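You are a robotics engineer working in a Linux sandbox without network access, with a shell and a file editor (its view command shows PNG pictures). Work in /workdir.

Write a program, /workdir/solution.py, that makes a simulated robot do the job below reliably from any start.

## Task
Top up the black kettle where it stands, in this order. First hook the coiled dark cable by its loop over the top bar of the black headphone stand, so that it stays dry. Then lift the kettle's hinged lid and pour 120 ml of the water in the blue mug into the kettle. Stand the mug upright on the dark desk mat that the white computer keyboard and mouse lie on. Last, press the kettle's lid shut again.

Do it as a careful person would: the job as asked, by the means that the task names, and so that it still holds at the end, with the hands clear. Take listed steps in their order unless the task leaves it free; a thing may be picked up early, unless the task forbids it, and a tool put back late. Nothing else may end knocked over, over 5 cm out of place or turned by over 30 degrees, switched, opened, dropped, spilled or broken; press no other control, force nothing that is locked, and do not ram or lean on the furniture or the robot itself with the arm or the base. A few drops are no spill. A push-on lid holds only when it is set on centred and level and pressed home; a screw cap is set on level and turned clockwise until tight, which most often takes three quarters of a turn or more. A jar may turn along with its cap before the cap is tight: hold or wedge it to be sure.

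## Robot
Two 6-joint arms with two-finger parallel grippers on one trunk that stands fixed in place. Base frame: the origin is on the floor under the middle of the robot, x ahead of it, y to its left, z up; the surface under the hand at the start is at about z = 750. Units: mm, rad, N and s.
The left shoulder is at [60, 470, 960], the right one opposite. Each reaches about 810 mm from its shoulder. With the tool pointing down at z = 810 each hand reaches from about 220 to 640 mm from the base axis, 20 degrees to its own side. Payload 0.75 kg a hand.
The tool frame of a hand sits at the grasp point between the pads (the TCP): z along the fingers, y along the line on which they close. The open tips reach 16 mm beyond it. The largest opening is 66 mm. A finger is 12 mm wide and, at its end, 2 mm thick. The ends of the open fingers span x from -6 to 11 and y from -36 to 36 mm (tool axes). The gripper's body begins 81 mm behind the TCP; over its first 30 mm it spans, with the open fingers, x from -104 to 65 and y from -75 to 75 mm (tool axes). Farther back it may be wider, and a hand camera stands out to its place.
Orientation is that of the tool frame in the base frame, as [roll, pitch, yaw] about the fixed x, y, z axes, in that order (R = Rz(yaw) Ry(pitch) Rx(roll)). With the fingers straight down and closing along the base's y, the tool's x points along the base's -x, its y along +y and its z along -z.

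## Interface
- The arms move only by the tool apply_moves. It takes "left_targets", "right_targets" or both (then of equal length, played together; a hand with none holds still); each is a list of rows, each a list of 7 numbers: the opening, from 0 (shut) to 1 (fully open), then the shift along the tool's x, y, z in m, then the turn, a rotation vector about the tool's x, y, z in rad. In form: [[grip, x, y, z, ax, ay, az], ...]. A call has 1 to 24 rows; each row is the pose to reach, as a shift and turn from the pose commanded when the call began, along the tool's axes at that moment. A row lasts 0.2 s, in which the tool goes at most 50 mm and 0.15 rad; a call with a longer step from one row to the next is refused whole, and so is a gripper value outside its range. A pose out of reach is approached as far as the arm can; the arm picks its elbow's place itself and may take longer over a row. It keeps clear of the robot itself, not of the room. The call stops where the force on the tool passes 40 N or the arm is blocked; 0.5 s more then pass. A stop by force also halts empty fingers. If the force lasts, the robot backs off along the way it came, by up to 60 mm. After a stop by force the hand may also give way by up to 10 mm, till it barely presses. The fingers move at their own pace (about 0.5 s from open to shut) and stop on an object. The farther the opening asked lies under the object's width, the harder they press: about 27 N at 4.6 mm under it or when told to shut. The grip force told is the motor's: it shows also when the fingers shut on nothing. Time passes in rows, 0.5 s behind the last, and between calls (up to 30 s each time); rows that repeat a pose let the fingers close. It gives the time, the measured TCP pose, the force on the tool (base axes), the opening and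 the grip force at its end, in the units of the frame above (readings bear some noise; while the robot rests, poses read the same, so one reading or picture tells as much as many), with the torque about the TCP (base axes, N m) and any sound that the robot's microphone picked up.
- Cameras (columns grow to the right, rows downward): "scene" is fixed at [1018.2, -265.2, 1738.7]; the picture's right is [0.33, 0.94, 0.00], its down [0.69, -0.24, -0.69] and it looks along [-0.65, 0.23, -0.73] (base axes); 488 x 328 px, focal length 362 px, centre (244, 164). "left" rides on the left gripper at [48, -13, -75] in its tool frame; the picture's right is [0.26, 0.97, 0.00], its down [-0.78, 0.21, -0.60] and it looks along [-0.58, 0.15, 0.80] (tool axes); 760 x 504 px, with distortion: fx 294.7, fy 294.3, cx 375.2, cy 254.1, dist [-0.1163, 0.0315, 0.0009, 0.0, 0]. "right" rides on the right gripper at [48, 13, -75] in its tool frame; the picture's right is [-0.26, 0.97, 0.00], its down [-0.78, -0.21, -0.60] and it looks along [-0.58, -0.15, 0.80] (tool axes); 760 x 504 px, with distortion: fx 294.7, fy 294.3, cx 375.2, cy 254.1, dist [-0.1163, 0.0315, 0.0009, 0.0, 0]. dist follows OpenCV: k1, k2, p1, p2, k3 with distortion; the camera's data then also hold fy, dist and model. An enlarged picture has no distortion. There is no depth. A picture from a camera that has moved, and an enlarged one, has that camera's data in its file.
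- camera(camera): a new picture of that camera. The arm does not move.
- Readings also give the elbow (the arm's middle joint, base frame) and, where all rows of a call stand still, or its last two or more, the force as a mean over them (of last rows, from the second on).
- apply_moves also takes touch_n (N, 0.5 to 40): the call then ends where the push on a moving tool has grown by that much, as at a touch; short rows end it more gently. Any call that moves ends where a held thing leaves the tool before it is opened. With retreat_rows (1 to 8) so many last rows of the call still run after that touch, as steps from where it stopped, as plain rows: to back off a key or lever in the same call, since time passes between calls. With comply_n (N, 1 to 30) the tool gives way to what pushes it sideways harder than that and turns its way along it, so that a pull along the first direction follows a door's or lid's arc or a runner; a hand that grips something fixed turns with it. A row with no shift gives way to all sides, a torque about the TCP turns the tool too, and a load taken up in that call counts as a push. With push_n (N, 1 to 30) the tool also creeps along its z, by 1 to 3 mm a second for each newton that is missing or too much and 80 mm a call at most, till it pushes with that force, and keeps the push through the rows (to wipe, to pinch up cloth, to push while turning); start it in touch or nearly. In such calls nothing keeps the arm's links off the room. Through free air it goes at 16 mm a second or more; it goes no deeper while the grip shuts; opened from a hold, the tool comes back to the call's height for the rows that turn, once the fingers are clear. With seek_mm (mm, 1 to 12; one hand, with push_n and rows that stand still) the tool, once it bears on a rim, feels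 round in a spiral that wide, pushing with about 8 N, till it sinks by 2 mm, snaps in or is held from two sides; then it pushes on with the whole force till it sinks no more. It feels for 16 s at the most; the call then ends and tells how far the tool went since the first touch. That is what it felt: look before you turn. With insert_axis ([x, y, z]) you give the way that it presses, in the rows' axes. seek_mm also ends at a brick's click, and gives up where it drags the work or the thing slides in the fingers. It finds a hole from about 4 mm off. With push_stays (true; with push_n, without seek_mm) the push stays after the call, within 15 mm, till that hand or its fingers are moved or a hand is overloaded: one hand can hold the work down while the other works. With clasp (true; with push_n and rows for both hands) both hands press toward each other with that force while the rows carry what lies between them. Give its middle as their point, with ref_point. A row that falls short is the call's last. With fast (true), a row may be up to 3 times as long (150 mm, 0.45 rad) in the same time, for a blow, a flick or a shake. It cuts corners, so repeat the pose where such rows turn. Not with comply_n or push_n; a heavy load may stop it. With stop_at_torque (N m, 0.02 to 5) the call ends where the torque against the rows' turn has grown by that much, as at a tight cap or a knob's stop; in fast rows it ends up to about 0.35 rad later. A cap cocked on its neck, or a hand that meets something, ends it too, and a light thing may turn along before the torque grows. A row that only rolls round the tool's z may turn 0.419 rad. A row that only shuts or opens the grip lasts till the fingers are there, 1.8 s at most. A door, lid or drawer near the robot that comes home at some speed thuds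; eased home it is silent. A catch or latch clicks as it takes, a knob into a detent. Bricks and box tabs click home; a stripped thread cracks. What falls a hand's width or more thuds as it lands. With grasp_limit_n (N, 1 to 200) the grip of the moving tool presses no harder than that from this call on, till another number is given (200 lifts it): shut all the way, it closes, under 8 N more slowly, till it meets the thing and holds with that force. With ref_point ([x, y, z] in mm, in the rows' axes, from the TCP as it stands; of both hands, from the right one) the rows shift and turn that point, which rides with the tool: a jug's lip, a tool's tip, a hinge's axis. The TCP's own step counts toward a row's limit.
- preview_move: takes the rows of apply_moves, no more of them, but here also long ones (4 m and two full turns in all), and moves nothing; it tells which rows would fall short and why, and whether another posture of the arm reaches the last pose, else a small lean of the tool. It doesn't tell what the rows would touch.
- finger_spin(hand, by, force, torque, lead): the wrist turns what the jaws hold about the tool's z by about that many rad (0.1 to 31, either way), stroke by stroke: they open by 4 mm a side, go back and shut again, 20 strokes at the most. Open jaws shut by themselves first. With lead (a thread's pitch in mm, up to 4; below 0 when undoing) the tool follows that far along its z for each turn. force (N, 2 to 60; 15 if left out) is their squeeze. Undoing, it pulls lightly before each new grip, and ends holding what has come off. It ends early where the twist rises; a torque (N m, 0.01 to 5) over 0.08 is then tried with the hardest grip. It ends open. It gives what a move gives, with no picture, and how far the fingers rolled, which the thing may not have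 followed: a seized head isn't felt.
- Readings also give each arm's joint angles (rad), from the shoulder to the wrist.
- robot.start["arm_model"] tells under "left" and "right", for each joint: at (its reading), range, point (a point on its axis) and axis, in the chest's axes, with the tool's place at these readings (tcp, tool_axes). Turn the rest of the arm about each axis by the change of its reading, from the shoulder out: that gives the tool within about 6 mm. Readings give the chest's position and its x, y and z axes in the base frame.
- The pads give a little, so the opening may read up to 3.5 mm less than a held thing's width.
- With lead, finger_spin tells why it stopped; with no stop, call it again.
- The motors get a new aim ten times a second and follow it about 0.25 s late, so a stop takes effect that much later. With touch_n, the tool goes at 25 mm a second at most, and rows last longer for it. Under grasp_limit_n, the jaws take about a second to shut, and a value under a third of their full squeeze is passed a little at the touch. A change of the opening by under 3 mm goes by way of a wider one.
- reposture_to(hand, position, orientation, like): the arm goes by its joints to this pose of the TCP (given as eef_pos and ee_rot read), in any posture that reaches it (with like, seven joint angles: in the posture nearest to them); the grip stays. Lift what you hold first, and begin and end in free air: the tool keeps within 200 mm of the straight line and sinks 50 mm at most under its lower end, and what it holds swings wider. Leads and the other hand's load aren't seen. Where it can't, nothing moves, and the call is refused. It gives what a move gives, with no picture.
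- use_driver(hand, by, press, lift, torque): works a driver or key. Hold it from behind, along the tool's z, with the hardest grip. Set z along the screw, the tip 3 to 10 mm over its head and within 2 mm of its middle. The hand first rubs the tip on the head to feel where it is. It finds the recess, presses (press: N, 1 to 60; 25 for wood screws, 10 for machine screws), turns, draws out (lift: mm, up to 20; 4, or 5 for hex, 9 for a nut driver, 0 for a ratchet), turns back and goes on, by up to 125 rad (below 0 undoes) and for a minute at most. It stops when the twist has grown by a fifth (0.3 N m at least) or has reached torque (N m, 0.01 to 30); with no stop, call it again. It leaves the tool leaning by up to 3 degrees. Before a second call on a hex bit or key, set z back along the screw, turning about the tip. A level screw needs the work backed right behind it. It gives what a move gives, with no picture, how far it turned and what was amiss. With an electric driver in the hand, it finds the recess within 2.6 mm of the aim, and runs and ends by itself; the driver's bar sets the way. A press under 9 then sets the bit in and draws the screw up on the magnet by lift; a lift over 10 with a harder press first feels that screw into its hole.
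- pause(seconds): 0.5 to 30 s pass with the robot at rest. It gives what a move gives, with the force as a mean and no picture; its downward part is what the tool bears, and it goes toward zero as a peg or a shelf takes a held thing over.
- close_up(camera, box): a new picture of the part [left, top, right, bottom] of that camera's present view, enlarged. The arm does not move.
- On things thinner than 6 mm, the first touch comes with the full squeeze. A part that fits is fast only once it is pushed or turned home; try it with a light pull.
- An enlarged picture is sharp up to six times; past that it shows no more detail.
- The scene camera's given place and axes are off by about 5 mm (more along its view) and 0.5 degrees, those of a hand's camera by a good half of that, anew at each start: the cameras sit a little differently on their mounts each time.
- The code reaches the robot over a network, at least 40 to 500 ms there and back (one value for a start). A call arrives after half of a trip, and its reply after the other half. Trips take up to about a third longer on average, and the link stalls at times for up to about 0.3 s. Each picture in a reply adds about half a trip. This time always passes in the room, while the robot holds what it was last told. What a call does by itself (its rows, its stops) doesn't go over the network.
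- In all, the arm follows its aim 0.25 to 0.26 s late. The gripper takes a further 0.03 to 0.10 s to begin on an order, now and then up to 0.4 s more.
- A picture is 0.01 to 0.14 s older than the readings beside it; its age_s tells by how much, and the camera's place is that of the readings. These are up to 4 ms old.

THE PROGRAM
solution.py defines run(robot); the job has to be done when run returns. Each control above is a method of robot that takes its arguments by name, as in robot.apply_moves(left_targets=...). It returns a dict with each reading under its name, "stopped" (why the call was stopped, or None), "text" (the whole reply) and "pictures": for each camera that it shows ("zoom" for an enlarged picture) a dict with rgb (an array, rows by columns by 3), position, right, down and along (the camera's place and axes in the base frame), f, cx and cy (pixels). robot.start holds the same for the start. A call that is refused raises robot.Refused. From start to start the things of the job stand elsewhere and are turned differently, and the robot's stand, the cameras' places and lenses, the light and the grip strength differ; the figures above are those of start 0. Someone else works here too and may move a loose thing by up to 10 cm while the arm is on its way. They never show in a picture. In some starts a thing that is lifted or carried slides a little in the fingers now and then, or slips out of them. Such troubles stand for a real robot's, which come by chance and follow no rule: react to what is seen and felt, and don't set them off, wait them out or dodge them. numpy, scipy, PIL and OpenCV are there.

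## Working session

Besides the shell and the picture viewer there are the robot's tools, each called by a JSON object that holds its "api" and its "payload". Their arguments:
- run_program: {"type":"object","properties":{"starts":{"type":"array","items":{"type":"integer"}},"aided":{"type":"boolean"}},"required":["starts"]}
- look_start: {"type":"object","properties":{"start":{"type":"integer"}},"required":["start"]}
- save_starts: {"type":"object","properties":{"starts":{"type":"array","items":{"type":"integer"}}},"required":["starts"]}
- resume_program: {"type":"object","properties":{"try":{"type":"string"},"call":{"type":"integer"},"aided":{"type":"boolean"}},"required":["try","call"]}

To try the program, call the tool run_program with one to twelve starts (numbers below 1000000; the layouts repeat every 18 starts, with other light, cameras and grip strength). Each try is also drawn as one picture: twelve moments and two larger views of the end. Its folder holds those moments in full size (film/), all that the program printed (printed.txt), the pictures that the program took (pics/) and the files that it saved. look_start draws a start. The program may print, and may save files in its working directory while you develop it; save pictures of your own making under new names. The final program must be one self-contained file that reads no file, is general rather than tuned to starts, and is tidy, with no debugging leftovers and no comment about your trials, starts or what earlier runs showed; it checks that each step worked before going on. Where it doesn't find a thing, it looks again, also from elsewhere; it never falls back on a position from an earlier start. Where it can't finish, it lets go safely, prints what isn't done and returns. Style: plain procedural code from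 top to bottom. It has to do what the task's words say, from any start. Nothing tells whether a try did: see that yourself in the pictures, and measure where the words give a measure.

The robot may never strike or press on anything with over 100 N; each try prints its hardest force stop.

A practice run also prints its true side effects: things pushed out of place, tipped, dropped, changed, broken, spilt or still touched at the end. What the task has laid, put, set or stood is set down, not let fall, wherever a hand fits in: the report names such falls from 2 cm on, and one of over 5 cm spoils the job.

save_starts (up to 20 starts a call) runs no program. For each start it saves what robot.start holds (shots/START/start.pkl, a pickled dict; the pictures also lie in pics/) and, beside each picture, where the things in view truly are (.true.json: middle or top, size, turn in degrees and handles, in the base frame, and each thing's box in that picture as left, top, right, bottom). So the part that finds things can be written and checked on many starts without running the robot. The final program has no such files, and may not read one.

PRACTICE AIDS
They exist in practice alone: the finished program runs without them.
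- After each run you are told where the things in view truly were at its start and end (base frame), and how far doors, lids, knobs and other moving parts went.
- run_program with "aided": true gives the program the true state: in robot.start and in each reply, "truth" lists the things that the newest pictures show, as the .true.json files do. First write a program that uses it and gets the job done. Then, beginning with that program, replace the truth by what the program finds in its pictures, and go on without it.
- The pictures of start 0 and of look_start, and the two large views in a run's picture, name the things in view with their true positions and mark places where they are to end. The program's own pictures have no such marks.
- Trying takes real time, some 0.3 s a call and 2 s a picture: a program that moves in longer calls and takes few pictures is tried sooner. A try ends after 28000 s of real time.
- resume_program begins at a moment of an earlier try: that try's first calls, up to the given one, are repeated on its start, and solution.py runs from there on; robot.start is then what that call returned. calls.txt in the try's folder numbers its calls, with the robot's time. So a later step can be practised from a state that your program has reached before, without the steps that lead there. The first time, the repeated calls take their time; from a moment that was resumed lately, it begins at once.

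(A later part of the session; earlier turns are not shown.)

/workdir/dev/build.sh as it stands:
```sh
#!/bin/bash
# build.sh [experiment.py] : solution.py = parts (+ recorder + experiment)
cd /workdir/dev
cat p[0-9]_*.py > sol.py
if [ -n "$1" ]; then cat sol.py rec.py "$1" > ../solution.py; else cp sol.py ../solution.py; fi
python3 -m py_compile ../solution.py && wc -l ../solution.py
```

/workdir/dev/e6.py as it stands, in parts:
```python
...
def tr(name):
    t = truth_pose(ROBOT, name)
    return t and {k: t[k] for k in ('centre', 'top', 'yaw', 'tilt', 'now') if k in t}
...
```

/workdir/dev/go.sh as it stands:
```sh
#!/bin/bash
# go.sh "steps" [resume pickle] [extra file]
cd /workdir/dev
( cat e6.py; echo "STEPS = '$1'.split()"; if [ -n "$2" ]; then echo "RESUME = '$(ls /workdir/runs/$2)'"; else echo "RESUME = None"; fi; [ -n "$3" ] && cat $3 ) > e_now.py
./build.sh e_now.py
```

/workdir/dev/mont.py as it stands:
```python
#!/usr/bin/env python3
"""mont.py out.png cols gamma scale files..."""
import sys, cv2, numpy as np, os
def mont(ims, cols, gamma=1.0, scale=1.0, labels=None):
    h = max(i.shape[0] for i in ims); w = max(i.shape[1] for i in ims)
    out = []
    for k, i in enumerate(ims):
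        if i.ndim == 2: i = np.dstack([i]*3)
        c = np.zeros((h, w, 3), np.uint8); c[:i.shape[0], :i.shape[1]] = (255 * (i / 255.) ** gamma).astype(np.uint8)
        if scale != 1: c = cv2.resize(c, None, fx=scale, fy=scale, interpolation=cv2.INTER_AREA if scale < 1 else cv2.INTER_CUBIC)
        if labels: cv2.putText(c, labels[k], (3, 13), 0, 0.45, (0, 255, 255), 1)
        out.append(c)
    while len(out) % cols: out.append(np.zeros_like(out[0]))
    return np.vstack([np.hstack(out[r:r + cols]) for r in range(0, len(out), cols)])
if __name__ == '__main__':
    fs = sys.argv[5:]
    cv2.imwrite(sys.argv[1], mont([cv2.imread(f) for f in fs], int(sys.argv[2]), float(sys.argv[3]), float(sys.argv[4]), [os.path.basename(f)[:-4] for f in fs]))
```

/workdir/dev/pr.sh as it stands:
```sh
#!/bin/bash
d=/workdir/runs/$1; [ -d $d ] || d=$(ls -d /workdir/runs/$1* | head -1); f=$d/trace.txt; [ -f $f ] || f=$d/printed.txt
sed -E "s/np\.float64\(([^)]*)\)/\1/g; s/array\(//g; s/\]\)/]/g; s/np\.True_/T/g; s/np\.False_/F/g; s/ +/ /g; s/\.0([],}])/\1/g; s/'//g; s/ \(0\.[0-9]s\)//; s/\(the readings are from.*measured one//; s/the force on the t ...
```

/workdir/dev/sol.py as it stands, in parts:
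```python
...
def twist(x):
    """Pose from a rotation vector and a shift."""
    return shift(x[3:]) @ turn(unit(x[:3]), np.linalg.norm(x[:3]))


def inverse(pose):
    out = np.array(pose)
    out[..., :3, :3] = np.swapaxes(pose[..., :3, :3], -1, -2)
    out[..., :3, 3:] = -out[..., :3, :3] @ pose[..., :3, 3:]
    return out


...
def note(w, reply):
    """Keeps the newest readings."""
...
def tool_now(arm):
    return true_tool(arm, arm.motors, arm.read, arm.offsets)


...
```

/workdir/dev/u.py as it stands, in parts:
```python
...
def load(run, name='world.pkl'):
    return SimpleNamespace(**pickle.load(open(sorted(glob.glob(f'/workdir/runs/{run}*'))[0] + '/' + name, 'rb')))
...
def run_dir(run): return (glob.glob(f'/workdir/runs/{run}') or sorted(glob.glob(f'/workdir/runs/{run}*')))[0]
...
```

```bash
cd /workdir/dev; ./pr.sh 031_start3 | grep -v -E "fit_mug|travel|^ File|^ +[~^]" | sed -n '/== top_up/,$p' | head -70; echo; ./pr.sh 031_start6 | grep -v -E "travel|^ File|^ +[~^]" | sed -n '/== top_up/,$p' | head -90
```

```text
== top_up
DISPLACE mug [429.1 182.4 64.5] -> [462.4 250.4 60.7]
 [91] watch 80 left -> True
 [91] refit mug -> (left False False)
 [92] refit mug -> (scene False False)
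 [92] confirm mug -> (False 0.06 [462.4  250.4 60.7] 750 {[439 202 797] 62 t0})
 [94] search mug -> ([429.7  182.2 -118.8] 0.62 {[439 202 797] 62 t0})
 [96] watch 80 left -> True
 [96] refit mug -> (left True [0.56 4.59 0.24])
 [96] confirm mug -> (True 0.56 [430.1 185.5  -104.8] 753.2 {[439 202 797] 62 t0})
 [97] water_level -> 54.5
 [97] gauge left -> 179.2 (1.6s)
 [97] settings right -> (-inf [0. 0. 0.])
 [97] pourings 150 left -> (-0.64 [72.  -103.5 80. ]) (5.2s)
 [97] settings left -> (-0 [650.2 439.9 -160. ])
 [97] settings left -> (-1.27 [435. 180. 80.])
 [97] settings left -> (-0 [650.2 439.9 -160. ])
 [97] pourings 150 right -> (-0.74 [328.  -132.4 105. ]) (6.0s)
 [97] settings right -> (-1.25 [265. 90. -120.])
 [97] settings left -> (-3.02 [290. 120. -120.])
 [100] watch 150 left -> True
 [100] fit_kettle -> (True 0.6 [378.0 -22.5 -5.09] 80.1 {[434 -24 1006] now: 82})
DISPLACE mug [430.1 185.5 -104.8] -> [351.5 186.9 -94.0]
 [102] refit mug -> (left False False)
 [103] refit mug -> (scene False False)
 [103] confirm mug -> (False 0.04 [351.5 186.9 -94.0] 753.2 {[439 202 797] 62 t0})
 [104] glide 12 left -> ([-0.96 0.15 -1.32] F [0.9 -0.9 5] w 44.0)
 [106] search mug -> (False 0 {[439 202 797] 62 t0})
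 [108] watch 266.7 left -> True
 [109] search mug -> (False 0 {[439 202 797] 62 t0})
 [111] watch 266.7 left -> True
 [112] search mug -> (False 0 {[439 202 797] 62 t0})
 [114] watch 266.7 left -> True
 [115] search mug -> (False 0 {[439 202 797] 62 t0})
 [117] watch 266.7 left -> True
 [118] search mug -> (False 0 {[439 202 797] 62 t0})
 [120] watch 266.7 left -> True
 [121] search mug -> (False 0 {[439 202 797] 62 t0})
 [123] watch 266.7 left -> True
 [124] search mug -> (False 0 {[439 202 797] 62 t0})
 [131] search mug -> (False 0 {[439 202 797] 62 t0})
Traceback (most recent call last):
RuntimeError: the mug cant be found
CHECKPOINT fail call 131

== top_up
DISPLACE mug [351.6 387.3 94.0] -> [320.3 324.0 78.1]
 [106] watch 80 left -> True
 [106] fit_mug -> (left 295 0 [0.05 0.03])
 [106] refit mug -> (left False False)
 [107] fit_mug -> (scene 1599 0 [0.04 0.02])
 [107] refit mug -> (scene False False)
 [107] confirm mug -> (False 0.06 [320.3 324.0 78.1] 750 {[343 403 797] 94 t0})
 [109] search mug -> ([352.9 386.6 97.3] 0.66 {[343 403 797] 94 t0})
 [111] watch 80 left -> True
 [111] fit_mug -> (left 295 0 [0.96 0.78])
 [111] refit mug -> (left True [0.59 4.39 0.04])
 [111] confirm mug -> (True 0.59 [352.1 384.1  94.7] 753.5 {[343 403 797] 94 t0})
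 [112] fit_mug -> (left 700 0.2 [1.  0.84])
 [112] water_level -> 54.7
 [112] gauge left -> 180.1 (1.4s)
 [112] settings right -> (-inf [0. 0. 0.])
 [112] pourings 150 left -> (-0.54 [128.  67.5 80. ]) (4.6s)
 [112] settings left -> (-0 [609.0 575.8 -100. ])
 [112] settings left -> (-1.08 [290. 180. 40.])
 [112] settings left -> (-0 [609.0 575.8 -100. ])
 [112] pourings 150 right -> (-1.11 [232.  164.4 105. ]) (4.1s)
 [112] settings right -> (-2.08 [242. 120. 40.])
 [112] settings left -> (-5.53 [242. 120. 40.])
 [115] watch 150 left -> True
 [115] fit_kettle -> (True 0.61 [383.0 9.12 -166.5] 81.5 {[323 -1 1006] now: 81.9})
DISPLACE mug [352.1 384.1 94.7] -> [394.9 454.5 108.7]
 [118] fit_mug -> (left 295 0 [0.07 0.03])
 [118] refit mug -> (left False False)
 [119] fit_mug -> (scene 1600 0 [0. 0.])
 [119] refit mug -> (scene False False)
 [119] confirm mug -> (False 0.05 [394.9 454.5 108.7] 753.5 {[343 403 797] 94 t0})
 [120] glide 12 left -> ([-0.93 0.23 -0.85] F [-6.7 -3.3 0.4] w 44.3)
 [122] search mug -> ([349.8 386.8 101.1 ] 0.79 {[343 403 797] 94 t0})
 [124] fit_mug -> (left 295 0 [0.72 0.4 ])
 [124] refit mug -> (left True [0.62 4.63 0.1 ])
 [124] confirm mug -> (True 0.62 [352.9 386.4 95.4] 753.4 {[343 403 797] 94 t0})
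 [125] glide 10 left -> ([-0.44 -0.22 -0.93] F [1.1 0.5 6.4] w 44.3)
 [126] fit_mug -> (left 295 0 [0.72 0.35])
 [126] refit mug -> (left True [0.59 0.36 0.02])
 [126] confirm mug -> (True 0.59 [353.1 386.4 94.1] 753.7 {[343 403 797] 94 t0})
 [127] glide 10 left -> ([-1.07 0.01 0.1 ] F [1.4 0.6 6.3] w 44.3)
 [128] grip 0 left -> 7.2
 [129] glide 4 left -> ([-0.82 1.18 -2.61] F [2.1 0.5 -15.2] w 6.0)
 [131] fit_mug -> (scene 1599 5.3 [0.  0.11])
 [131] fit_mug -> (scene 1599 5.3 [0.  0.11])
 [131] fit_mug -> (scene 1599 5.2 [0.  0.11])
 [131] fit_mug -> (scene 1599 0.5 [0.02 0.01])
 [131] fit_mug -> (left 295 7.9 [0.39 0.36])
 [131] seat_mug left -> (True 7.9 [1. 37. -3.] [0.33 0.  -0.94] w 6 bend 112 F 15 {[342 398 807] 98 t7})
 STOP call 132 stopped in row 10 (left hand): the held thing left the tool; the commanded pose is now the measured one
 [133] glide 8 left -> (stopped in row 10 (left hand): the held thing left the tool; the commanded pose is now the measured one off [1.46 -0.84 -4.38] F [0.8 0.2 -6.1] w 0.1)
 [134] grip 44.0 left -> 43.8
 [135] glide 8 left -> ([0.4  -0.22 2.63] F [1.8 -0.3 -8.9] w 43.8)
 [137] search mug -> ([357.4 384.1 165.1] 0.73 {[341 399 797] 113 t0})
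 [140] fit_mug -> (left 295 0 [0.72 0.38])
 [140] refit mug -> (left True [0.41 4.29 0.02])
 [140] confirm mug -> (True 0.41 [356.0 381.9 164.2] 753.4 {[341 399 797] 113 t0})
 [141] glide 10 left -> ([-0.9  1.51 0.2 ] F [1.9 -0.1 6.3] w 43.8)
 [142] fit_mug -> (left 295 0 [0.71 0.35])
 [142] refit mug -> (left True [0.4  0.28 0.01])
 [142] confirm mug -> (True 0.4 [356.1 382.  163.8] 753.2 {[341 399 797] 113 t0})
 [143] glide 10 left -> ([-0.41 -0.55 0.98] F [0.6 -1.5 5.6] w 43.8)
 [144] grip 0 left -> 7.2
 [145] glide 4 left -> ([-0.62 -1.2  -2.96] F [0.4 0.3 -15.9] w 7.2)
 [147] fit_mug -> (scene 1599 2.6 [0.67 0.71])
 [147] fit_mug -> (scene 1599 2.7 [0.67 0.71])
 [147] fit_mug -> (scene 1599 2.7 [0.67 0.71])
 [147] fit_mug -> (scene 1599 2.7 [0.67 0.71])
 [147] fit_mug -> (left 295 2.7 [0.49 0.35])
 [147] seat_mug left -> (True 2.7 [4. 35. -10.] [0.45 0.03 -0.89] w 7.2 bend 107 F 16 {[338 399 811] 115 t3})
 [148] glide 8 left -> ([-0.43 -0.35 -0.67] F [2.1 0.2 -15] w 7.2)
 [150] fit_mug -> (scene 1600 0.5 [0.68 0.75])
 [150] fit_mug -> (scene 1600 0.5 [0.68 0.75])
 [150] fit_mug -> (scene 1600 0.5 [0.68 0.75])
 [150] fit_mug -> (scene 1600 0.5 [0.68 0.75])
 [150] fit_mug -> (left 295 0.5 [0.49 0.33])
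 [150] seat_mug left -> (True 0.5 [4. 35. -10.] [0.45 0.04 -0.89] w 7.2 bend 106 F 15 {[340 399 850] 114 t1})
CHECKPOINT take_mug call 150
 [150] pourings 400 left -> (-0.48 [136.  -103.2 80. ])
 SOUND call 152 heard: thud
 [153] seat_mug left -> (False 26.8 [4. 35. -10.] [0.45 0.04 -0.89] w 0 bend 74 F 6 {[427 139 804] -157 t89})
 [154] grip 44.0 left -> 44.6
 [155] glide 8 left -> ([-1.07 -0.42 2.72] F [-10.6 3.2 -7.5] w 44.6)
 [157] search mug -> ([394.2 141.3 -50.0] 0.31 {[402 130 796] -153 t89}) (1.0s)
 [159] watch 266.7 left -> True
 [160] search mug -> ([410.0 127.6 -7.07] 0.26 {[402 130 796] -153 t89}) (1.0s)
 [162] watch 266.7 left -> True
 [163] search mug -> ([411.6 128.4 -124.6] 0.27 {[402 130 796] -153 t89})
 [165] watch 266.7 left -> True
```

```bash
cd /workdir/dev; cat t77.py; cat t78.py; cat > t89.py <<'EOF'
from u import *
run, a, b = sys.argv[1], int(sys.argv[2]), int(sys.argv[3]); h = sys.argv[4] if len(sys.argv) > 4 else 'left'
L = pickle.load(open(run_dir(run) + '/log.pkl', 'rb'))
for k in range(a, b + 1):
    name, kw, r, _ = L[k]
    t = [x for x in r.get('truth', []) if x['name'] == 'mug']
    print(k, name, len(kw.get(h + '_targets', [])), 't', r.get('time'), 'pos', r.get(h + '_eef_pos'), 'w', r.get(h + '_width'), 'ff', r.get(h + '_finger_force'), 'F', r.get(h + '_force'), r.get('stopped'), t and (t[0]['centre'], t[0].get('tilt')))
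EOF
python3 t89.py 031_start6 127 153; ls -d /workdir/runs/*start6 /workdir/runs/*start24 /workdir/runs/*start42
```

```text
from u import *
import re
for run in sys.argv[1:]:
    d = run_dir(run); L = pickle.load(open(d + '/log.pkl', 'rb'))
    seats = {}
    for l in open(d + '/trace.txt'):
        m = re.search(r'\[(\d+)\] seat_mug (\w+) -> \((\w+), np.float64\(([\d.]+)\), array\(\[(.*?)\]\), array\(\[(.*?)\]\)', l)
        if m: seats[int(m.group(1))] = (m.group(2), float(m.group(4)), np.array(m.group(5).split(','), float), np.array(m.group(6).split(','), float))
    print(run, end=': ')
    last = {}
    for i, (name, kw, r, pics) in enumerate(L):
        for h in ('left', 'right'):
            wd = r.get(h + '_width')
            if wd is None: continue
            if i > 70 and 1 < wd < 9 and abs(wd - last.get(h, 0)) > 0.25: print(f"[{i} {h[0]} t{r['time']:.0f} w{wd}{' F' + str(r[h + '_finger_force']) if last.get(h, 0) > 9 else ''}{' fast' if kw.get('fast') else ''}]", end=' ')
            if abs(wd - last.get(h, 0)) > 0.25: last[h] = wd
        if i in seats: print(f"({seats[i][1]:.0f}° z{seats[i][2][2]:.0f} l{np.degrees(np.arcsin(seats[i][3][0])):.0f})", end=' ')
    print('\n')
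from u import *
import re
def pose_of(r, h):
    p = shift(r[h + '_eef_pos']); p[:3, :3] = Rotation.from_euler('xyz', r[h + '_ee_rot']).as_matrix(); return p
for run in sys.argv[1:]:
    d = run_dir(run); L = pickle.load(open(d + '/log.pkl', 'rb'))
    seats = {}
    for l in open(d + '/trace.txt'):
        m = re.search(r'\[(\d+)\] seat_mug (\w+) -> \((\w+), np.float64\(([\d.]+)\), array\(\[(.*?)\]\), array\(\[(.*?)\]\)', l)
        if m: seats[int(m.group(1))] = (m.group(2), float(m.group(4)), np.array(m.group(5).split(','), float), np.array(m.group(6).split(','), float))
    print(run); hold = None; prev = {}
    for i, (name, kw, r, pics) in enumerate(L):
        if i in seats: hold = seats[i]; print(f"      seat tilt {hold[1]:.0f} top {hold[2]} lean {np.degrees(np.arcsin(hold[3][0])):.0f}")
        if hold and name == 'apply_moves' and hold[0] + '_targets' in kw and prev[hold[0] + '_width'] < 10:
            h = hold[0]; rows = np.array(kw[h + '_targets']); p0 = pose_of(prev, h)
            T = np.array([p0 @ twist(np.r_[row[4:], 1000 * row[1:4]]) for row in rows])
            T = np.concatenate([[p0], T]); axis = hold[3]; com = hold[2] - 55 * axis - np.array([3, 0, 5])
            g = -T[:, 2, :3]
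            tq = np.cross(com, 4.5 * g)
            P = T[:, :3, 3]; acc = np.linalg.norm(np.diff(np.vstack([P[:1], P, P[-1:]]), 2, axis=0), axis=1).max() / 0.04
            print(f"   {i} rows {len(rows)} dt {r['time'] - prev['time']:.1f} swivel {tq[:, 1].min():4.0f} {tq[:, 1].max():4.0f} tilt {np.degrees(np.arccos((g @ -axis).clip(-1, 1))).max():.0f} acc {acc:.0f} w {prev[h + '_width']} -> {r[h + '_width']}", 'fast' if kw.get('fast') else '', '<<<' if prev[h + '_width'] - r[h + '_width'] > 0.35 else '')
        prev = {**prev, **r}
127 apply_moves 7 t 302.0 pos [383.1, 379.5, 841.2] w 44.3 ff 0.0 F [1.4, 0.6, 6.3] None ([343.0, 403.0, 797.0], 0)
128 apply_moves 3 t 303.6 pos [383.5, 379.0, 841.0] w 7.2 ff 20.0 F [-2.9, 0.5, 6.5] None ([340.0, 401.0, 798.0], 1)
129 apply_moves 8 t 305.9 pos [382.3, 380.0, 856.3] w 6.0 ff 20.2 F [2.1, 0.5, -15.2] None ([342.0, 398.0, 807.0], 7)
130 camera 0 t None pos None w None ff None F None None ([342.0, 398.0, 807.0], 7)
131 close_up 0 t None pos None w None ff None F None None ([342.0, 398.0, 807.0], 7)
132 apply_moves 11 t 309.3 pos [382.2, 378.3, 890.8] w 0.1 ff 16.1 F [-3.5, -0.7, 3.0] stopped in row 10 (left hand): the held thing left the tool; the commanded pose is now the measured one ([341.0, 399.0, 797.0], 0)
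133 reposture_to 0 t 310.2 pos [382.2, 378.5, 890.7] w 0.1 ff 15.9 F [0.8, 0.2, -6.1] None ([341.0, 399.0, 797.0], 0)
134 apply_moves 3 t 311.7 pos [382.4, 377.9, 891.1] w 43.8 ff 0.0 F [-1.5, -0.8, -5.4] None ([341.0, 399.0, 797.0], 0)
135 apply_moves 14 t 315.3 pos [382.0, 377.3, 963.5] w 43.8 ff 0.1 F [1.8, -0.3, -8.9] None ([341.0, 399.0, 797.0], 0)
136 camera 0 t None pos None w None ff None F None None ([341.0, 399.0, 797.0], 0)
137 close_up 0 t None pos None w None ff None F None None ([341.0, 399.0, 797.0], 0)
138 apply_moves 16 t 320.0 pos [336.1, 366.9, 933.7] w 43.8 ff 0.0 F [-8.5, 3.8, -1.3] None ([341.0, 399.0, 797.0], 0)
139 apply_moves 16 t 323.9 pos [314.7, 372.2, 927.7] w 43.8 ff 0.1 F [-10.2, 6.8, -2.4] None ([341.0, 399.0, 797.0], 0)
140 camera 0 t None pos None w None ff None F None None ([341.0, 399.0, 797.0], 0)
141 apply_moves 8 t 326.6 pos [312.2, 372.7, 879.0] w 43.8 ff 0.0 F [1.9, -0.1, 6.3] None ([341.0, 399.0, 797.0], 0)
142 camera 0 t None pos None w None ff None F None None ([341.0, 399.0, 797.0], 0)
143 apply_moves 7 t 329.1 pos [312.9, 371.6, 838.0] w 43.8 ff 0.1 F [0.6, -1.5, 5.6] None ([341.0, 399.0, 797.0], 0)
144 apply_moves 3 t 330.6 pos [312.9, 372.1, 837.2] w 7.2 ff 19.4 F [0.1, -0.3, 8.0] None ([340.0, 400.0, 797.0], 0)
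145 apply_moves 8 t 332.9 pos [312.3, 370.6, 852.1] w 7.2 ff 19.8 F [0.4, 0.3, -15.9] None ([338.0, 399.0, 811.0], 3)
146 camera 0 t None pos None w None ff None F None None ([338.0, 399.0, 811.0], 3)
147 close_up 0 t None pos None w None ff None F None None ([338.0, 399.0, 811.0], 3)
148 apply_moves 8 t 336.0 pos [312.4, 370.8, 889.2] w 7.2 ff 19.6 F [2.1, 0.2, -15.0] None ([340.0, 399.0, 850.0], 1)
149 camera 0 t None pos None w None ff None F None None ([340.0, 399.0, 850.0], 1)
150 close_up 0 t None pos None w None ff None F None None ([340.0, 399.0, 850.0], 1)
151 apply_moves 18 t 342.6 pos [335.1, 343.2, 978.9] w 7.1 ff 19.4 F [-13.1, 4.6, -8.1] None ([327.0, 376.0, 930.0], 13)
152 apply_moves 18 t 346.9 pos [378.6, 240.1, 1045.8] w 0.0 ff 14.8 F [4.7, -0.5, -3.8] None ([405.0, 138.0, 804.0], 85)
153 camera 0 t None pos None w None ff None F None None ([427.0, 139.0, 804.0], 89)
/workdir/runs/024_start6
/workdir/runs/030_start42
/workdir/runs/031_start6ls: cannot access '/workdir/runs/*start24': No such file or directory
```

```bash
cd /workdir/dev; grep -c "" /dev/null; for f in /workdir/runs/*/trace.txt /workdir/runs/*/printed.txt; do if grep -q -E "left the tool|heard: thud" $f 2>/dev/null; then echo $f; grep -E "^ *(STOP.*left the tool|SOUND.*thud)" $f | cut -c1-100; fi; done; ls /workdir/runs | wc -l; ls /workdir/runs | tr '\n' ' '
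```

```text
0
/workdir/runs/023_start0/trace.txt
  SOUND call 105 heard: thud
/workdir/runs/023_start11/trace.txt
  STOP call 47 stopped in row 10 (right hand): the held thing left the tool; the commanded pose is n
/workdir/runs/025_start25/trace.txt
  STOP call 318 stopped in row 13 (left hand): the held thing left the tool; the commanded pose is n
/workdir/runs/025_start35/trace.txt
  STOP call 133 stopped in row 6 (left hand): the held thing left the tool; the commanded pose is no
/workdir/runs/026_start18/trace.txt
  STOP call 125 stopped in row 12 (right hand): the held thing left the tool; the commanded pose is 
/workdir/runs/026_start23/trace.txt
  STOP call 50 stopped in row 10 (right hand): the held thing left the tool; the commanded pose is n
/workdir/runs/031_start6/trace.txt
  STOP call 132 stopped in row 10 (left hand): the held thing left the tool; the commanded pose is n
  SOUND call 152 heard: thud
72
002_start0 003_start4 003_start7 004_start0 004_start15 005_start0 006_start0 007_start0 008_start0 009_start0 010_start0 011_start0 012_start0 013_start2 014_start2 015_start2 016_start2 017_start0 017_start17 017_start7 018_start17 019_start17 020_start17 021_start7 022_start7 023_start0 023_start1 023_start11 023_start17 023_start3 023_start5 024_start0 024_start10 024_start12 024_start13 024_start14 024_start6 024_start8 024_start9 025_start19 025_start20 025_start21 025_start22 025_start25 025_start33 025_start34 025_start35 026_start16 026_start18 026_start23 026_start28 026_start29 026_start37 026_start43 026_start53 027_start18 028_start29 029_start29 030_start38 030_start39 030_start40 030_start42 030_start44 030_start45 030_start48 030_start49 031_start1 031_start2 031_start3 031_start4 031_start6 031_start8 
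```

```bash
cd /workdir/dev; python3 t77.py 026_start{16,18,23,28,29,37,43,53} 030_start{38,39,40,42,44,45,48,49} 031_start{1,2,4,6,8} 2>&1 | grep -v '^$' | cut -c1-700
```

```text
026_start16: [89 l t237 w7.6 F27.3] [90 l t240 w5.8] (13° z-8 l15) (1° z-7 l16) [96 l t251 w5.0] (26° z-6 l13) (41° z-6 l13) (38° z-8 l13) (42° z-8 l13) (6° z-5 l9) (0° z-4 l9) [143 l t342 w7.2 F27.1] [144 l t345 w6.9] (2° z-7 l26) (0° z-7 l26) (26° z-7 l25) [155 l t363 w5.4] (41° z-4 l16) (41° z-5 l16) (2° z-4 l15) (0° z-4 l15) 
026_start18: [93 l t271 w6.7 F33.0] [94 l t273 w6.1] (4° z-11 l25) (0° z-11 l25) (0° z-11 l25) (0° z-11 l25) [118 r t319 w6.9 F33.2] [119 r t321 w5.7] (3° z-9 l24) (1° z-9 l24) (1° z-9 l24) 
026_start23: [104 l t281 w7.5 F26.5] [105 l t283 w7.2] (1° z-9 l27) (0° z-10 l27) (28° z-10 l27) (42° z-10 l28) (41° z-10 l27) [129 l t318 w6.8] [130 l t324 w6.0] (6° z-7 l22) (0° z-7 l22) 
026_start28: [94 l t280 w7.9 F33.4] (2° z-13 l27) (0° z-13 l27) (27° z-12 l25) (42° z-13 l25) [113 l t322 w7.4] (43° z-13 l25) (1° z-12 l25) (0° z-12 l24) 
026_start29: [96 l t295 w7.5 F25.8] [97 l t297 w7.1] (1° z-10 l27) (1° z-10 l27) (27° z-10 l27) (42° z-10 l27) (42° z-11 l27) (0° z-10 l26) (1° z-10 l26) 
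026_start37: [90 l t245 w7.1 F22.2] (0° z-9 l28) (0° z-9 l28) [101 l t276 w6.8] (26° z-9 l29) (42° z-9 l28) (42° z-9 l28) [127 l t342 w6.5] (2° z-9 l27) [130 l t346 w7.1] (0° z-8 l27) 
026_start43: [103 l t278 w6.3 F27.0] (3° z-9 l31) (4° z-10 l27) (26° z-10 l27) (41° z-10 l27) (40° z-11 l27) [128 l t319 w5.6] (2° z-11 l25) (0° z-11 l25) 
026_start53: [92 l t277 w7.1 F33.2] (1° z-11 l27) (0° z-11 l27) [100 l t291 w6.2] (7° z-8 l20) (0° z-8 l20) [119 r t333 w7.2 F32.7] (2° z-14 l25) [123 r t339 w6.4] (5° z-12 l22) (27° z-11 l22) [132 r t369 w5.9] (41° z-14 l21) [138 r t378 w5.6] (40° z-19 l19) [145 r t391 w5.2] (2° z-13 l19) [150 r t401 w4.6] (0° z-13 l19) [167 r t448 w6.7 F32.7] (2° z-11 l26) [171 r t454 w6.1] (2° z-10 l25) (26° z-10 l25) (41° z-11 l24) [182 r t472 w5.5] (4° z-12 l23) (0° z-12 l23) [206 r t538 w7.2 F32.9] [207 r t541 w6.4] (2° z-11 l26) [210 r t544 w6.0] (2° z-9 l25) (26° z-10 l25) [217 r t557 w4.7] (41° z-13 l20) (40° z-11 l21) (1° z-11 l21) (0° z-10 l21) 
030_start38: [84 l t202 w6.5 F33.2] [85 l t204 w5.8] (4° z-9 l24) (1° z-10 l24) [96 l t234 w5.4] (26° z-10 l24) [100 l t238 w5.0] (39° z-13 l23) (38° z-14 l22) (1° z-13 l22) (0° z-13 l22) [154 l t328 w6.8 F33.0] (2° z-11 l26) (0° z-11 l26) [162 l t343 w5.9] 
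030_start39: [87 l t209 w7.5 F27.0] [88 l t211 w7.0] (5° z-10 l25) [91 l t214 w5.3] (13° z-8 l12) (33° z-7 l12) (42° z-7 l12) (41° z-7 l12) (1° z-5 l14) (0° z-5 l14) [150 l t306 w7.1 F26.8] (3° z-11 l26) [154 l t310 w6.8] (1° z-11 l26) [157 l t315 w5.0] 
030_start40: [87 l t222 w7.3 F33.1] (1° z-10 l27) (1° z-10 l27) (28° z-10 l27) (41° z-10 l27) (42° z-10 l27) [119 l t291 w6.6] (4° z-9 l23) (1° z-9 l23) [157 l t358 w7.8 F33.3] [158 l t360 w7.5] (1° z-12 l27) (1° z-12 l27) 
030_start42: [87 l t213 w7.1 F33.3] (3° z-9 l26) (0° z-9 l25) [95 l t229 w6.8] (25° z-8 l26) [100 l t240 w6.1] (44° z-7 l21) (42° z-6 l20) [124 l t281 w5.7] (43° z-6 l20) [136 l t302 w5.4] (4° z-6 l17) (1° z-6 l17) [170 l t348 w6.2 F32.8] [171 l t350 w5.8] (5° z-9 l32) (2° z-7 l33) 
030_start44: [86 l t214 w7.9 F20.5] [87 l t216 w5.8] (10° z-9 l20) (1° z-10 l20) (25° z-10 l20) [99 l t237 w5.5] (41° z-10 l19) [105 l t249 w5.1] (40° z-11 l19) [115 l t272 w4.7] (5° z-9 l15) (0° z-10 l15) (0° z-10 l15) [156 l t336 w7.4 F19.8] (2° z-10 l26) (1° z-10 l26) 
030_start45: [87 l t215 w7.6 F33.1] (0° z-12 l27) (0° z-12 l27) (25° z-12 l27) [98 l t234 w7.0] (37° z-13 l27) (41° z-13 l27) (42° z-14 l26) [122 l t277 w6.2] (6° z-10 l23) (1° z-10 l23) [163 l t357 w6.7 F33.1] (2° z-10 l26) (1° z-10 l26) 
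030_start48: [86 l t209 w7.2 F27.8] [87 l t211 w6.3] (6° z-8 l23) (0° z-8 l22) [94 l t226 w5.4] [95 l t230 w4.8] (25° z-7 l17) (41° z-7 l16) [105 l t253 w4.4] (2° z-5 l15) (0° z-5 l15) [145 l t316 w7.6 F28.0] (3° z-10 l27) (0° z-10 l27) [153 l t330 w7.2] 
030_start49: [83 l t213 w7.1 F12.8] (4° z-8 l25) (1° z-8 l24) (28° z-9 l24) [98 l t248 w6.6] (40° z-10 l24) (41° z-9 l24) [115 l t285 w6.9] (5° z-7 l20) (1° z-7 l20) [149 l t336 w7.4 F33.1] (2° z-11 l26) (0° z-11 l26) 
031_start1: [106 l t293 w7.2 F33.2] (0° z-11 l27) (0° z-11 l27) [116 l t320 w6.9] (26° z-11 l27) [129 l t350 w6.5] (43° z-10 l25) [135 l t360 w6.2] (42° z-9 l25) [142 l t371 w5.2] (5° z-6 l20) (0° z-6 l20) 
031_start2: [132 l t302 w5.8 F32.9] (5° z-6 l32) (0° z-6 l33) (25° z-5 l33) [143 l t319 w5.5] (41° z-6 l31) (42° z-7 l32) [167 l t377 w5.2] (1° z-5 l32) (1° z-5 l31) [191 l t442 w6.6 F33.4] [192 l t444 w5.7] (2° z-11 l25) (0° z-10 l25) (25° z-10 l26) [203 l t461 w5.1] (41° z-11 l25) (0° z-11 l24) (1° z-11 l24) 
031_start4: [123 l t265 w6.9 F32.9] (2° z-11 l27) (1° z-11 l27) (27° z-11 l27) (42° z-12 l27) (42° z-12 l27) (0° z-11 l27) (1° z-11 l27) 
031_start6: [128 l t304 w7.2 F20.0] [129 l t306 w6.0] (8° z-3 l19) [144 l t331 w7.2 F19.4] (3° z-10 l27) (0° z-10 l27) (27° z-10 l27) 
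031_start8: [101 l t252 w7.4 F32.8] [102 l t254 w5.4] (8° z-10 l21) (1° z-10 l21) [116 l t270 w6.4 F32.9] [117 l t272 w6.1] (4° z-10 l25) (1° z-10 l25) (25° z-11 l25) (42° z-10 l24) (0° z-9 l25) (0° z-9 l25) [163 l t375 w7.1 F32.6] (2° z-11 l27) (1° z-11 l27) (25° z-11 l27) (42° z-11 l26) [181 l t402 w6.7] (42° z-11 l26) (1° z-11 l25) (0° z-11 l25) 
```

```bash
cd /workdir/dev; python3 t77.py 024_start6 025_start25 025_start35 | grep -v '^$' | cut -c1-900; ls /workdir/runs/027_start18; cut -c1-220 /workdir/runs/027_start18/trace.txt | head -40; python3 t89.py 026_start18 117 127 right; python3 t78.py 031_start6
```

```text
024_start6: [92 l t241 w6.9 F19.4] [93 l t243 w5.9] (6° z-6 l23) (0° z-6 l23) (26° z-7 l23) [107 l t269 w5.6] [108 l t273 w5.2] (33° z-5 l22) [115 l t285 w4.8] (42° z-7 l19) (39° z-6 l17) [133 l t319 w4.3] (42° z-2 l17) (9° z-5 l13) (0° z-5 l13) 
025_start25: [97 l t270 w6.8 F33.0] [98 l t272 w6.5] (1° z-12 l27) (0° z-12 l27) (25° z-12 l27) [120 l t340 w6.1] [124 l t360 w5.1] (47° z-9 l17) (43° z-9 l17) [145 l t393 w4.6 fast] [148 l t402 w4.2] [149 l t406 w3.8] [151 l t415 w4.1] [152 l t420 w3.8] (11° z-4 l6) (1° z-4 l6) [176 l t490 w7.0 F32.9] [177 l t492 w5.9] (4° z-8 l23) (0° z-8 l23) (26° z-10 l24) [203 l t589 w5.3] (42° z-10 l22) [219 l t634 w5.0] [221 l t644 w4.6] (6° z-10 l17) (0° z-9 l16) [243 l t699 w7.2 F32.7] (3° z-16 l26) (1° z-15 l26) [251 l t713 w6.9] (26° z-10 l27) [255 l t720 w6.3] [258 l t735 w5.8] [266 l t775 w5.1] [267 l t780 w4.7] (41° z-10 l20) (41° z-10 l19) [291 l t841 w4.4] (5° z-7 l14) (0° z-7 l14) [311 l t887 w7.2 F33.1] [312 l t889 w6.5] (6° z-13 l33) (6° z-18 l27) (6° z-18 l27) 
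025_start35: [103 l t277 w6.9 F32.5] (2° z-9 l27) (0° z-9 l27) (2° z-10 l25) (0° z-10 l25) 
calls.txt
film
film.png
log.pkl
pics
printed.txt
probe.pkl
shots.pkl
solution.py
trace.txt
== probe
0 None t 324.4 w 6.0 33.1 tcp [311.76  59.42 873.24] [-38.76   7.58 -37.24] {'centre': [273.0, 67.0, 836.0], 'yaw': -129.0, 'tilt': 2}
2 None t 325.5 w 6.0 32.9 tcp [304.99  54.42 887.36] [-39.99   7.58 -37.36] {'centre': [265.0, 62.0, 850.0], 'yaw': -129.0, 'tilt': 2}
4 None t 326.7 w 0.0 24.2 tcp [295.21  45.14 920.33] [  21.79  -55.14 -132.33] {'centre': [317.0, -10.0, 788.0], 'yaw': -126.0, 'tilt': 80}
CHECKPOINT probe call 6
117 apply_moves 8 t 317.0 pos [321.9, 55.2, 827.0] w 43.7 ff 0.0 F [1.0, 1.9, 5.6] None ([278.0, 71.0, 797.0], 0)
118 apply_moves 3 t 318.6 pos [322.2, 55.5, 826.6] w 6.9 ff 33.2 F [3.0, 5.5, 7.6] None ([277.0, 76.0, 798.0], 2)
119 apply_moves 8 t 320.8 pos [318.5, 52.5, 829.6] w 5.7 ff 32.9 F [-0.5, -0.6, -13.5] None ([276.0, 75.0, 798.0], 4)
120 camera 0 t None pos None w None ff None F None None ([276.0, 75.0, 798.0], 4)
121 close_up 0 t None pos None w None ff None F None None ([276.0, 75.0, 798.0], 4)
122 apply_moves 9 t 323.8 pos [316.1, 50.9, 863.3] w 5.7 ff 32.9 F [-1.8, -1.0, -15.0] None ([273.0, 71.0, 832.0], 1)
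123 camera 0 t None pos None w None ff None F None None ([273.0, 71.0, 832.0], 1)
124 close_up 0 t None pos None w None ff None F None None ([273.0, 71.0, 832.0], 1)
125 apply_moves 19 t 330.4 pos [277.5, 2.2, 958.9] w 0.2 ff 22.7 F [-7.5, -16.6, -2.9] stopped in row 12 (right hand): the held thing left the tool; the commanded pose is now the measured one ([306.0, -5.0, 781.0], 89)
126 reposture_to 0 t 331.3 pos [278.0, 4.1, 960.9] w 0.2 ff 22.9 F [4.1, 8.2, -4.9] None ([306.0, -5.0, 781.0], 89)
127 camera 0 t None pos None w None ff None F None None ([306.0, -5.0, 781.0], 89)
031_start6
      seat tilt 8 top [ 1. 37. -3.] lean 19
   132 rows 11 dt 3.4 swivel  -21   10 tilt 12 acc 59 w 6.0 -> 0.1  <<<
   134 rows 3 dt 1.5 swivel    2    2 tilt 7 acc 0 w 0.1 -> 43.8  
   145 rows 8 dt 2.3 swivel  -15   -6 tilt 11 acc 134 w 7.2 -> 7.2  
      seat tilt 3 top [  4.  35. -10.] lean 27
   148 rows 8 dt 3.1 swivel   21   24 tilt 7 acc 96 w 7.2 -> 7.2  
      seat tilt 0 top [  4.  35. -10.] lean 27
   151 rows 18 dt 6.6 swivel    4   23 tilt 18 acc 162 w 7.2 -> 7.1  
   152 rows 18 dt 4.3 swivel    2   12 tilt 31 acc 131 w 7.1 -> 0.0  <<<
      seat tilt 27 top [  4.  35. -10.] lean 27
   154 rows 3 dt 1.9 swivel   -3   -3 tilt 30 acc 0 w 0.0 -> 44.6  
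```

```bash
cd /workdir/dev; cat > probe6.py <<'EOF'

def probe(w):
    L = pickle.load(open('/workdir/runs/031_start6/log.pkl', 'rb'))
    arm = w.arms['left']
    def show(label, r):
        note(w, r); w.robot.close_up(camera='left', box=[200, 150, 560, 390])
        t = tr('mug'); 
        print(label, r['stopped'], 't', r['time'], 'w', arm.width, r['left_finger_force'], 'tcp', tool_now(arm)[:3, 3], 'F', r['left_force'], t)
    show(151, w.robot.apply_moves(**L[151][1]))
    rows = np.array(L[152][1]['left_targets']); T = np.array([np.eye(4)] + [twist(np.r_[row[4:], 1000 * row[1:4]]) for row in rows])
    for k in range(0, 18, 2):
        steps = inverse(T[k]) @ T[k + 1:k + 3]
        show(k, w.robot.apply_moves(left_targets=np.column_stack([np.zeros(2), steps[:, :3, 3] / 1000, Rotation.from_matrix(steps[:, :3, :3]).as_rotvec()]).tolist()))
        if arm.width < 2: break
    else:
        show('pause', w.robot.pause(seconds=10))
        for limit in (16, 14, 12, 10, 9, 8, 7, 6, 5, 4):
            show(f'limit {limit}', w.robot.apply_moves(left_targets=[[0] * 7] * 10, grasp_limit_n=limit))
            if arm.width < 2: break
EOF
ls /workdir/runs/031_start6/*.pkl; ./go.sh "probe" "031_start6/take_mug.pkl" probe6.py
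```

```text
/workdir/runs/031_start6/fail.pkl
/workdir/runs/031_start6/find_things.pkl
/workdir/runs/031_start6/hang_cable.pkl
/workdir/runs/031_start6/log.pkl
/workdir/runs/031_start6/open_lid.pkl
/workdir/runs/031_start6/shots.pkl
/workdir/runs/031_start6/take_mug.pkl
2098 ../solution.py
```

{"api": "resume_program", "payload": {"try": "031_start6", "call": 150, "aided": true}}

```text
start 6: the program ran to its end; ended at 340 s after 4 calls; force stops 1, the hardest at 57 N; side effects: something was spilt; picture: runs/032_start6/film.png
truly, at the start (base frame, mm): coiled cable middle [291.0, -177.0, 757.0], turned -141.0 degrees; headphone stand top [423.0, -202.0, 1021.0], turned -90.0 degrees; kettle lid middle [372.0, 9.0, 949.0], turned to -0.0 degrees (shut 0.0, open 82.0); mug middle [343.0, 403.0, 797.0], turned 94.0 degrees; kettle middle [344.0, 4.0, 848.0], turned -169.0 degrees; desk mat middle [666.0, 405.0, 751.0], turned -91.0 degrees; kettle switch middle [302.0, 94.0, 772.0], turned to -0.0 degrees (shut 0.0, open 14.0); headphone stand middle [435.0, -201.0, 891.0], turned -90.0 degrees
truly, at the end (base frame, mm): coiled cable middle [413.0, -206.0, 978.0], turned -89.0 degrees; headphone stand top [423.0, -202.0, 1021.0], turned -90.0 degrees; kettle lid middle [323.0, -1.0, 1006.0], turned to 81.8 degrees (shut 0.0, open 82.0); mug middle [369.0, 397.0, 797.0], turned 107.0 degrees; kettle middle [344.0, 4.0, 848.0], turned -169.0 degrees; desk mat middle [666.0, 405.0, 751.0], turned -91.0 degrees; kettle switch middle [302.0, 94.0, 772.0], turned to 0.0 degrees (shut 0.0, open 14.0); arrow left key middle [709.0, 339.0, 759.0], slid to -0.0 (shut 0.0, open 2.0); arrow down key middle [709.0, 320.0, 759.0], slid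 to -0.0 (shut 0.0, open 2.0); right ctrl key middle [709.0, 366.0, 759.0], slid to -0.0 (shut 0.0, open 2.0); arrow right key middle [708.0, 302.0, 759.0], slid to -0.0 (shut 0.0, open 2.0); menu key middle [709.0, 394.0, 759.0], slid to -0.0 (shut 0.0, open 2.0)
truly, parts that move: kettle lid turns from 0 (shut) to 82 (open) degrees: -0 at the start, -0 to 81.8 on the way, 81.8 at the end; kettle switch turns from 0 (shut) to 14 (open) degrees: -0 at the start, -0 to -0 on the way, 0 at the end; arrow left key slides from 0 (shut) to 2 (open) mm: -0 at the start, -0 to -0 on the way, -0 at the end; arrow down key slides from 0 (shut) to 2 (open) mm: -0 at the start, -0 to -0 on the way, -0 at the end; right ctrl key slides from 0 (shut) to 2 (open) mm: -0 at the start, -0 to -0 on the way, -0 at the end; arrow right key slides from 0 (shut) to 2 (open) mm: -0 at the start, -0 to -0 on the way, -0 at the end; menu key slides from 0 (shut) to 2 (open) mm: -0 at the start, -0 to -0 on the way, -0 at the end; number pad zero key slides from 0 (shut) to 2 (open) mm: -0 at the start, -0 to -0 on the way, -0 at the end
```

```bash
cd /workdir/dev; cat /workdir/runs/032_start6/trace.txt | cut -c1-250; tail -n +145 /workdir/runs/032_start6/calls.txt | cut -c1-160; tail -n +145 /workdir/runs/031_start6/calls.txt | head -12 | cut -c1-160
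```

```text
== probe
151 None t 337.9 w 0.2 15.6 tcp [ 342.2   342.99 1001.73] F [-13.8, 3.4, -4.5] {'centre': [369.0, 397.0, 797.0], 'yaw': 107.0, 'tilt': 0}
0 None t 339.4 w 0.2 15.3 tcp [ 342.84  339.92 1002.94] F [-13.2, 3.8, -4.4] {'centre': [369.0, 397.0, 797.0], 'yaw': 107.0, 'tilt': 0}
CHECKPOINT probe call 4
145 330.0 s apply_moves
146 330.1 s camera
147 330.4 s close_up
148 333.1 s apply_moves
149 333.3 s camera
150 333.5 s close_up
151 337.9 s apply_moves
152 338.1 s close_up
153 339.4 s apply_moves
154 339.6 s close_up
145 332.9 s apply_moves
146 333.0 s camera
147 333.3 s close_up
148 336.0 s apply_moves
149 336.2 s camera
150 336.4 s close_up
151 342.6 s apply_moves
152 346.9 s apply_moves
153 347.1 s camera
154 348.8 s apply_moves
155 352.5 s apply_moves
156 352.7 s camera
```

View /workdir/runs/032_start6/film.png

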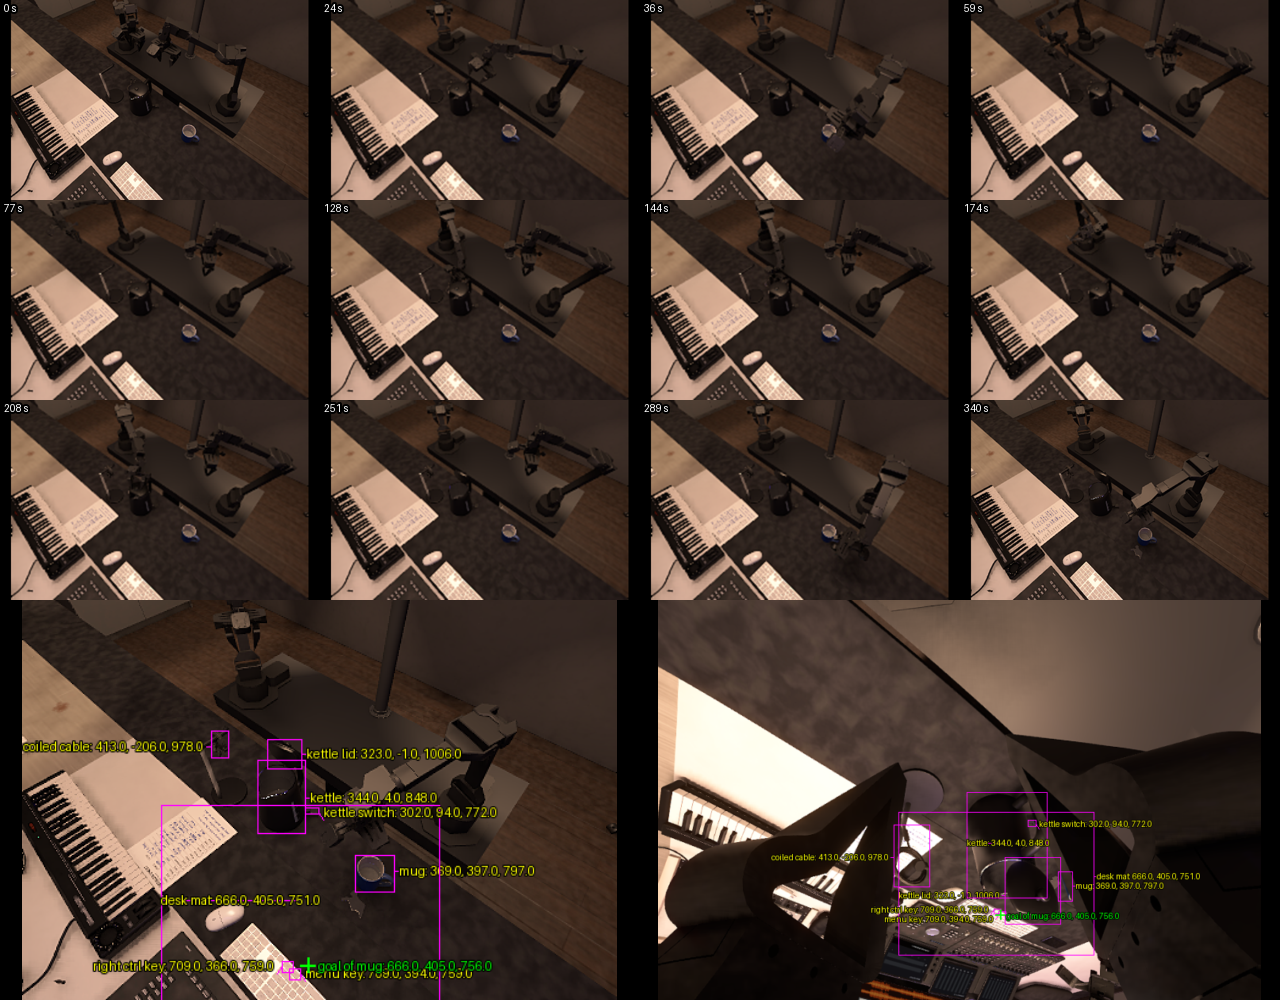

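```bash
cd /workdir/runs; paste <(sed -n '120,150p' 032_start6/calls.txt | cut -c1-100) <(sed -n '120,150p' 031_start6/calls.txt | cut -c1-100); ls 032_start6/pics | head; ls 031_start6/pics | tail -50 | tr '\n' ' '
```

```text
120 291.3 s apply_moves	120 294.1 s apply_moves
121 291.5 s camera	121 294.2 s camera
122 291.8 s close_up	122 294.5 s close_up
123 293.8 s apply_moves	123 296.6 s apply_moves
124 294.0 s camera	124 296.7 s camera
125 296.7 s apply_moves	125 299.5 s apply_moves
126 296.9 s camera	126 299.6 s camera
127 299.2 s apply_moves	127 302.0 s apply_moves
128 300.7 s apply_moves	128 303.6 s apply_moves
129 303.0 s apply_moves	129 305.9 s apply_moves
130 303.2 s camera	130 306.1 s camera
131 303.4 s close_up	131 306.4 s close_up
132 306.7 s apply_moves	132 309.3 s apply_moves
133 307.6 s reposture_to	133 310.2 s reposture_to
134 309.1 s apply_moves	134 311.7 s apply_moves
135 312.6 s apply_moves	135 315.3 s apply_moves
136 312.8 s camera	136 315.4 s camera
137 313.0 s close_up	137 315.7 s close_up
138 317.3 s apply_moves	138 320.0 s apply_moves
139 321.2 s apply_moves	139 323.9 s apply_moves
140 321.4 s camera	140 324.1 s camera
141 323.9 s apply_moves	141 326.6 s apply_moves
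142 324.0 s camera	142 326.8 s camera
143 326.2 s apply_moves	143 329.1 s apply_moves
144 327.7 s apply_moves	144 330.6 s apply_moves
145 330.0 s apply_moves	145 332.9 s apply_moves
146 330.1 s camera	146 333.0 s camera
147 330.4 s close_up	147 333.3 s close_up
148 333.1 s apply_moves	148 336.0 s apply_moves
149 333.3 s camera	149 336.2 s camera
150 333.5 s close_up	150 336.4 s close_up
180_zoom.json
180_zoom.png
182_zoom.json
182_zoom.png
184_zoom.json
184_zoom.png
202_left.json 202_left.png 203_zoom.json 203_zoom.png 205_left.json 205_left.png 206_zoom.json 206_zoom.png 208_zoom.json 208_zoom.png 209_zoom.json 209_zoom.png 210_zoom.json 210_zoom.png 211_zoom.json 211_zoom.png 212_zoom.json 212_zoom.png 213_zoom.json 213_zoom.png 214_zoom.json 214_zoom.png 215_left.json 215_left.png 216_zoom.json 216_zoom.png 218_left.json 218_left.png 219_zoom.json 219_zoom.png 221_left.json 221_left.png 222_zoom.json 222_zoom.png 225_left.json 225_left.png 226_zoom.json 226_zoom.png 228_left.json 228_left.png 229_zoom.json 229_zoom.png 231_left.json 231_left.png 232_zoom.json 232_zoom.png 234_left.json 234_left.png 235_zoom.json 235_zoom.png 
```

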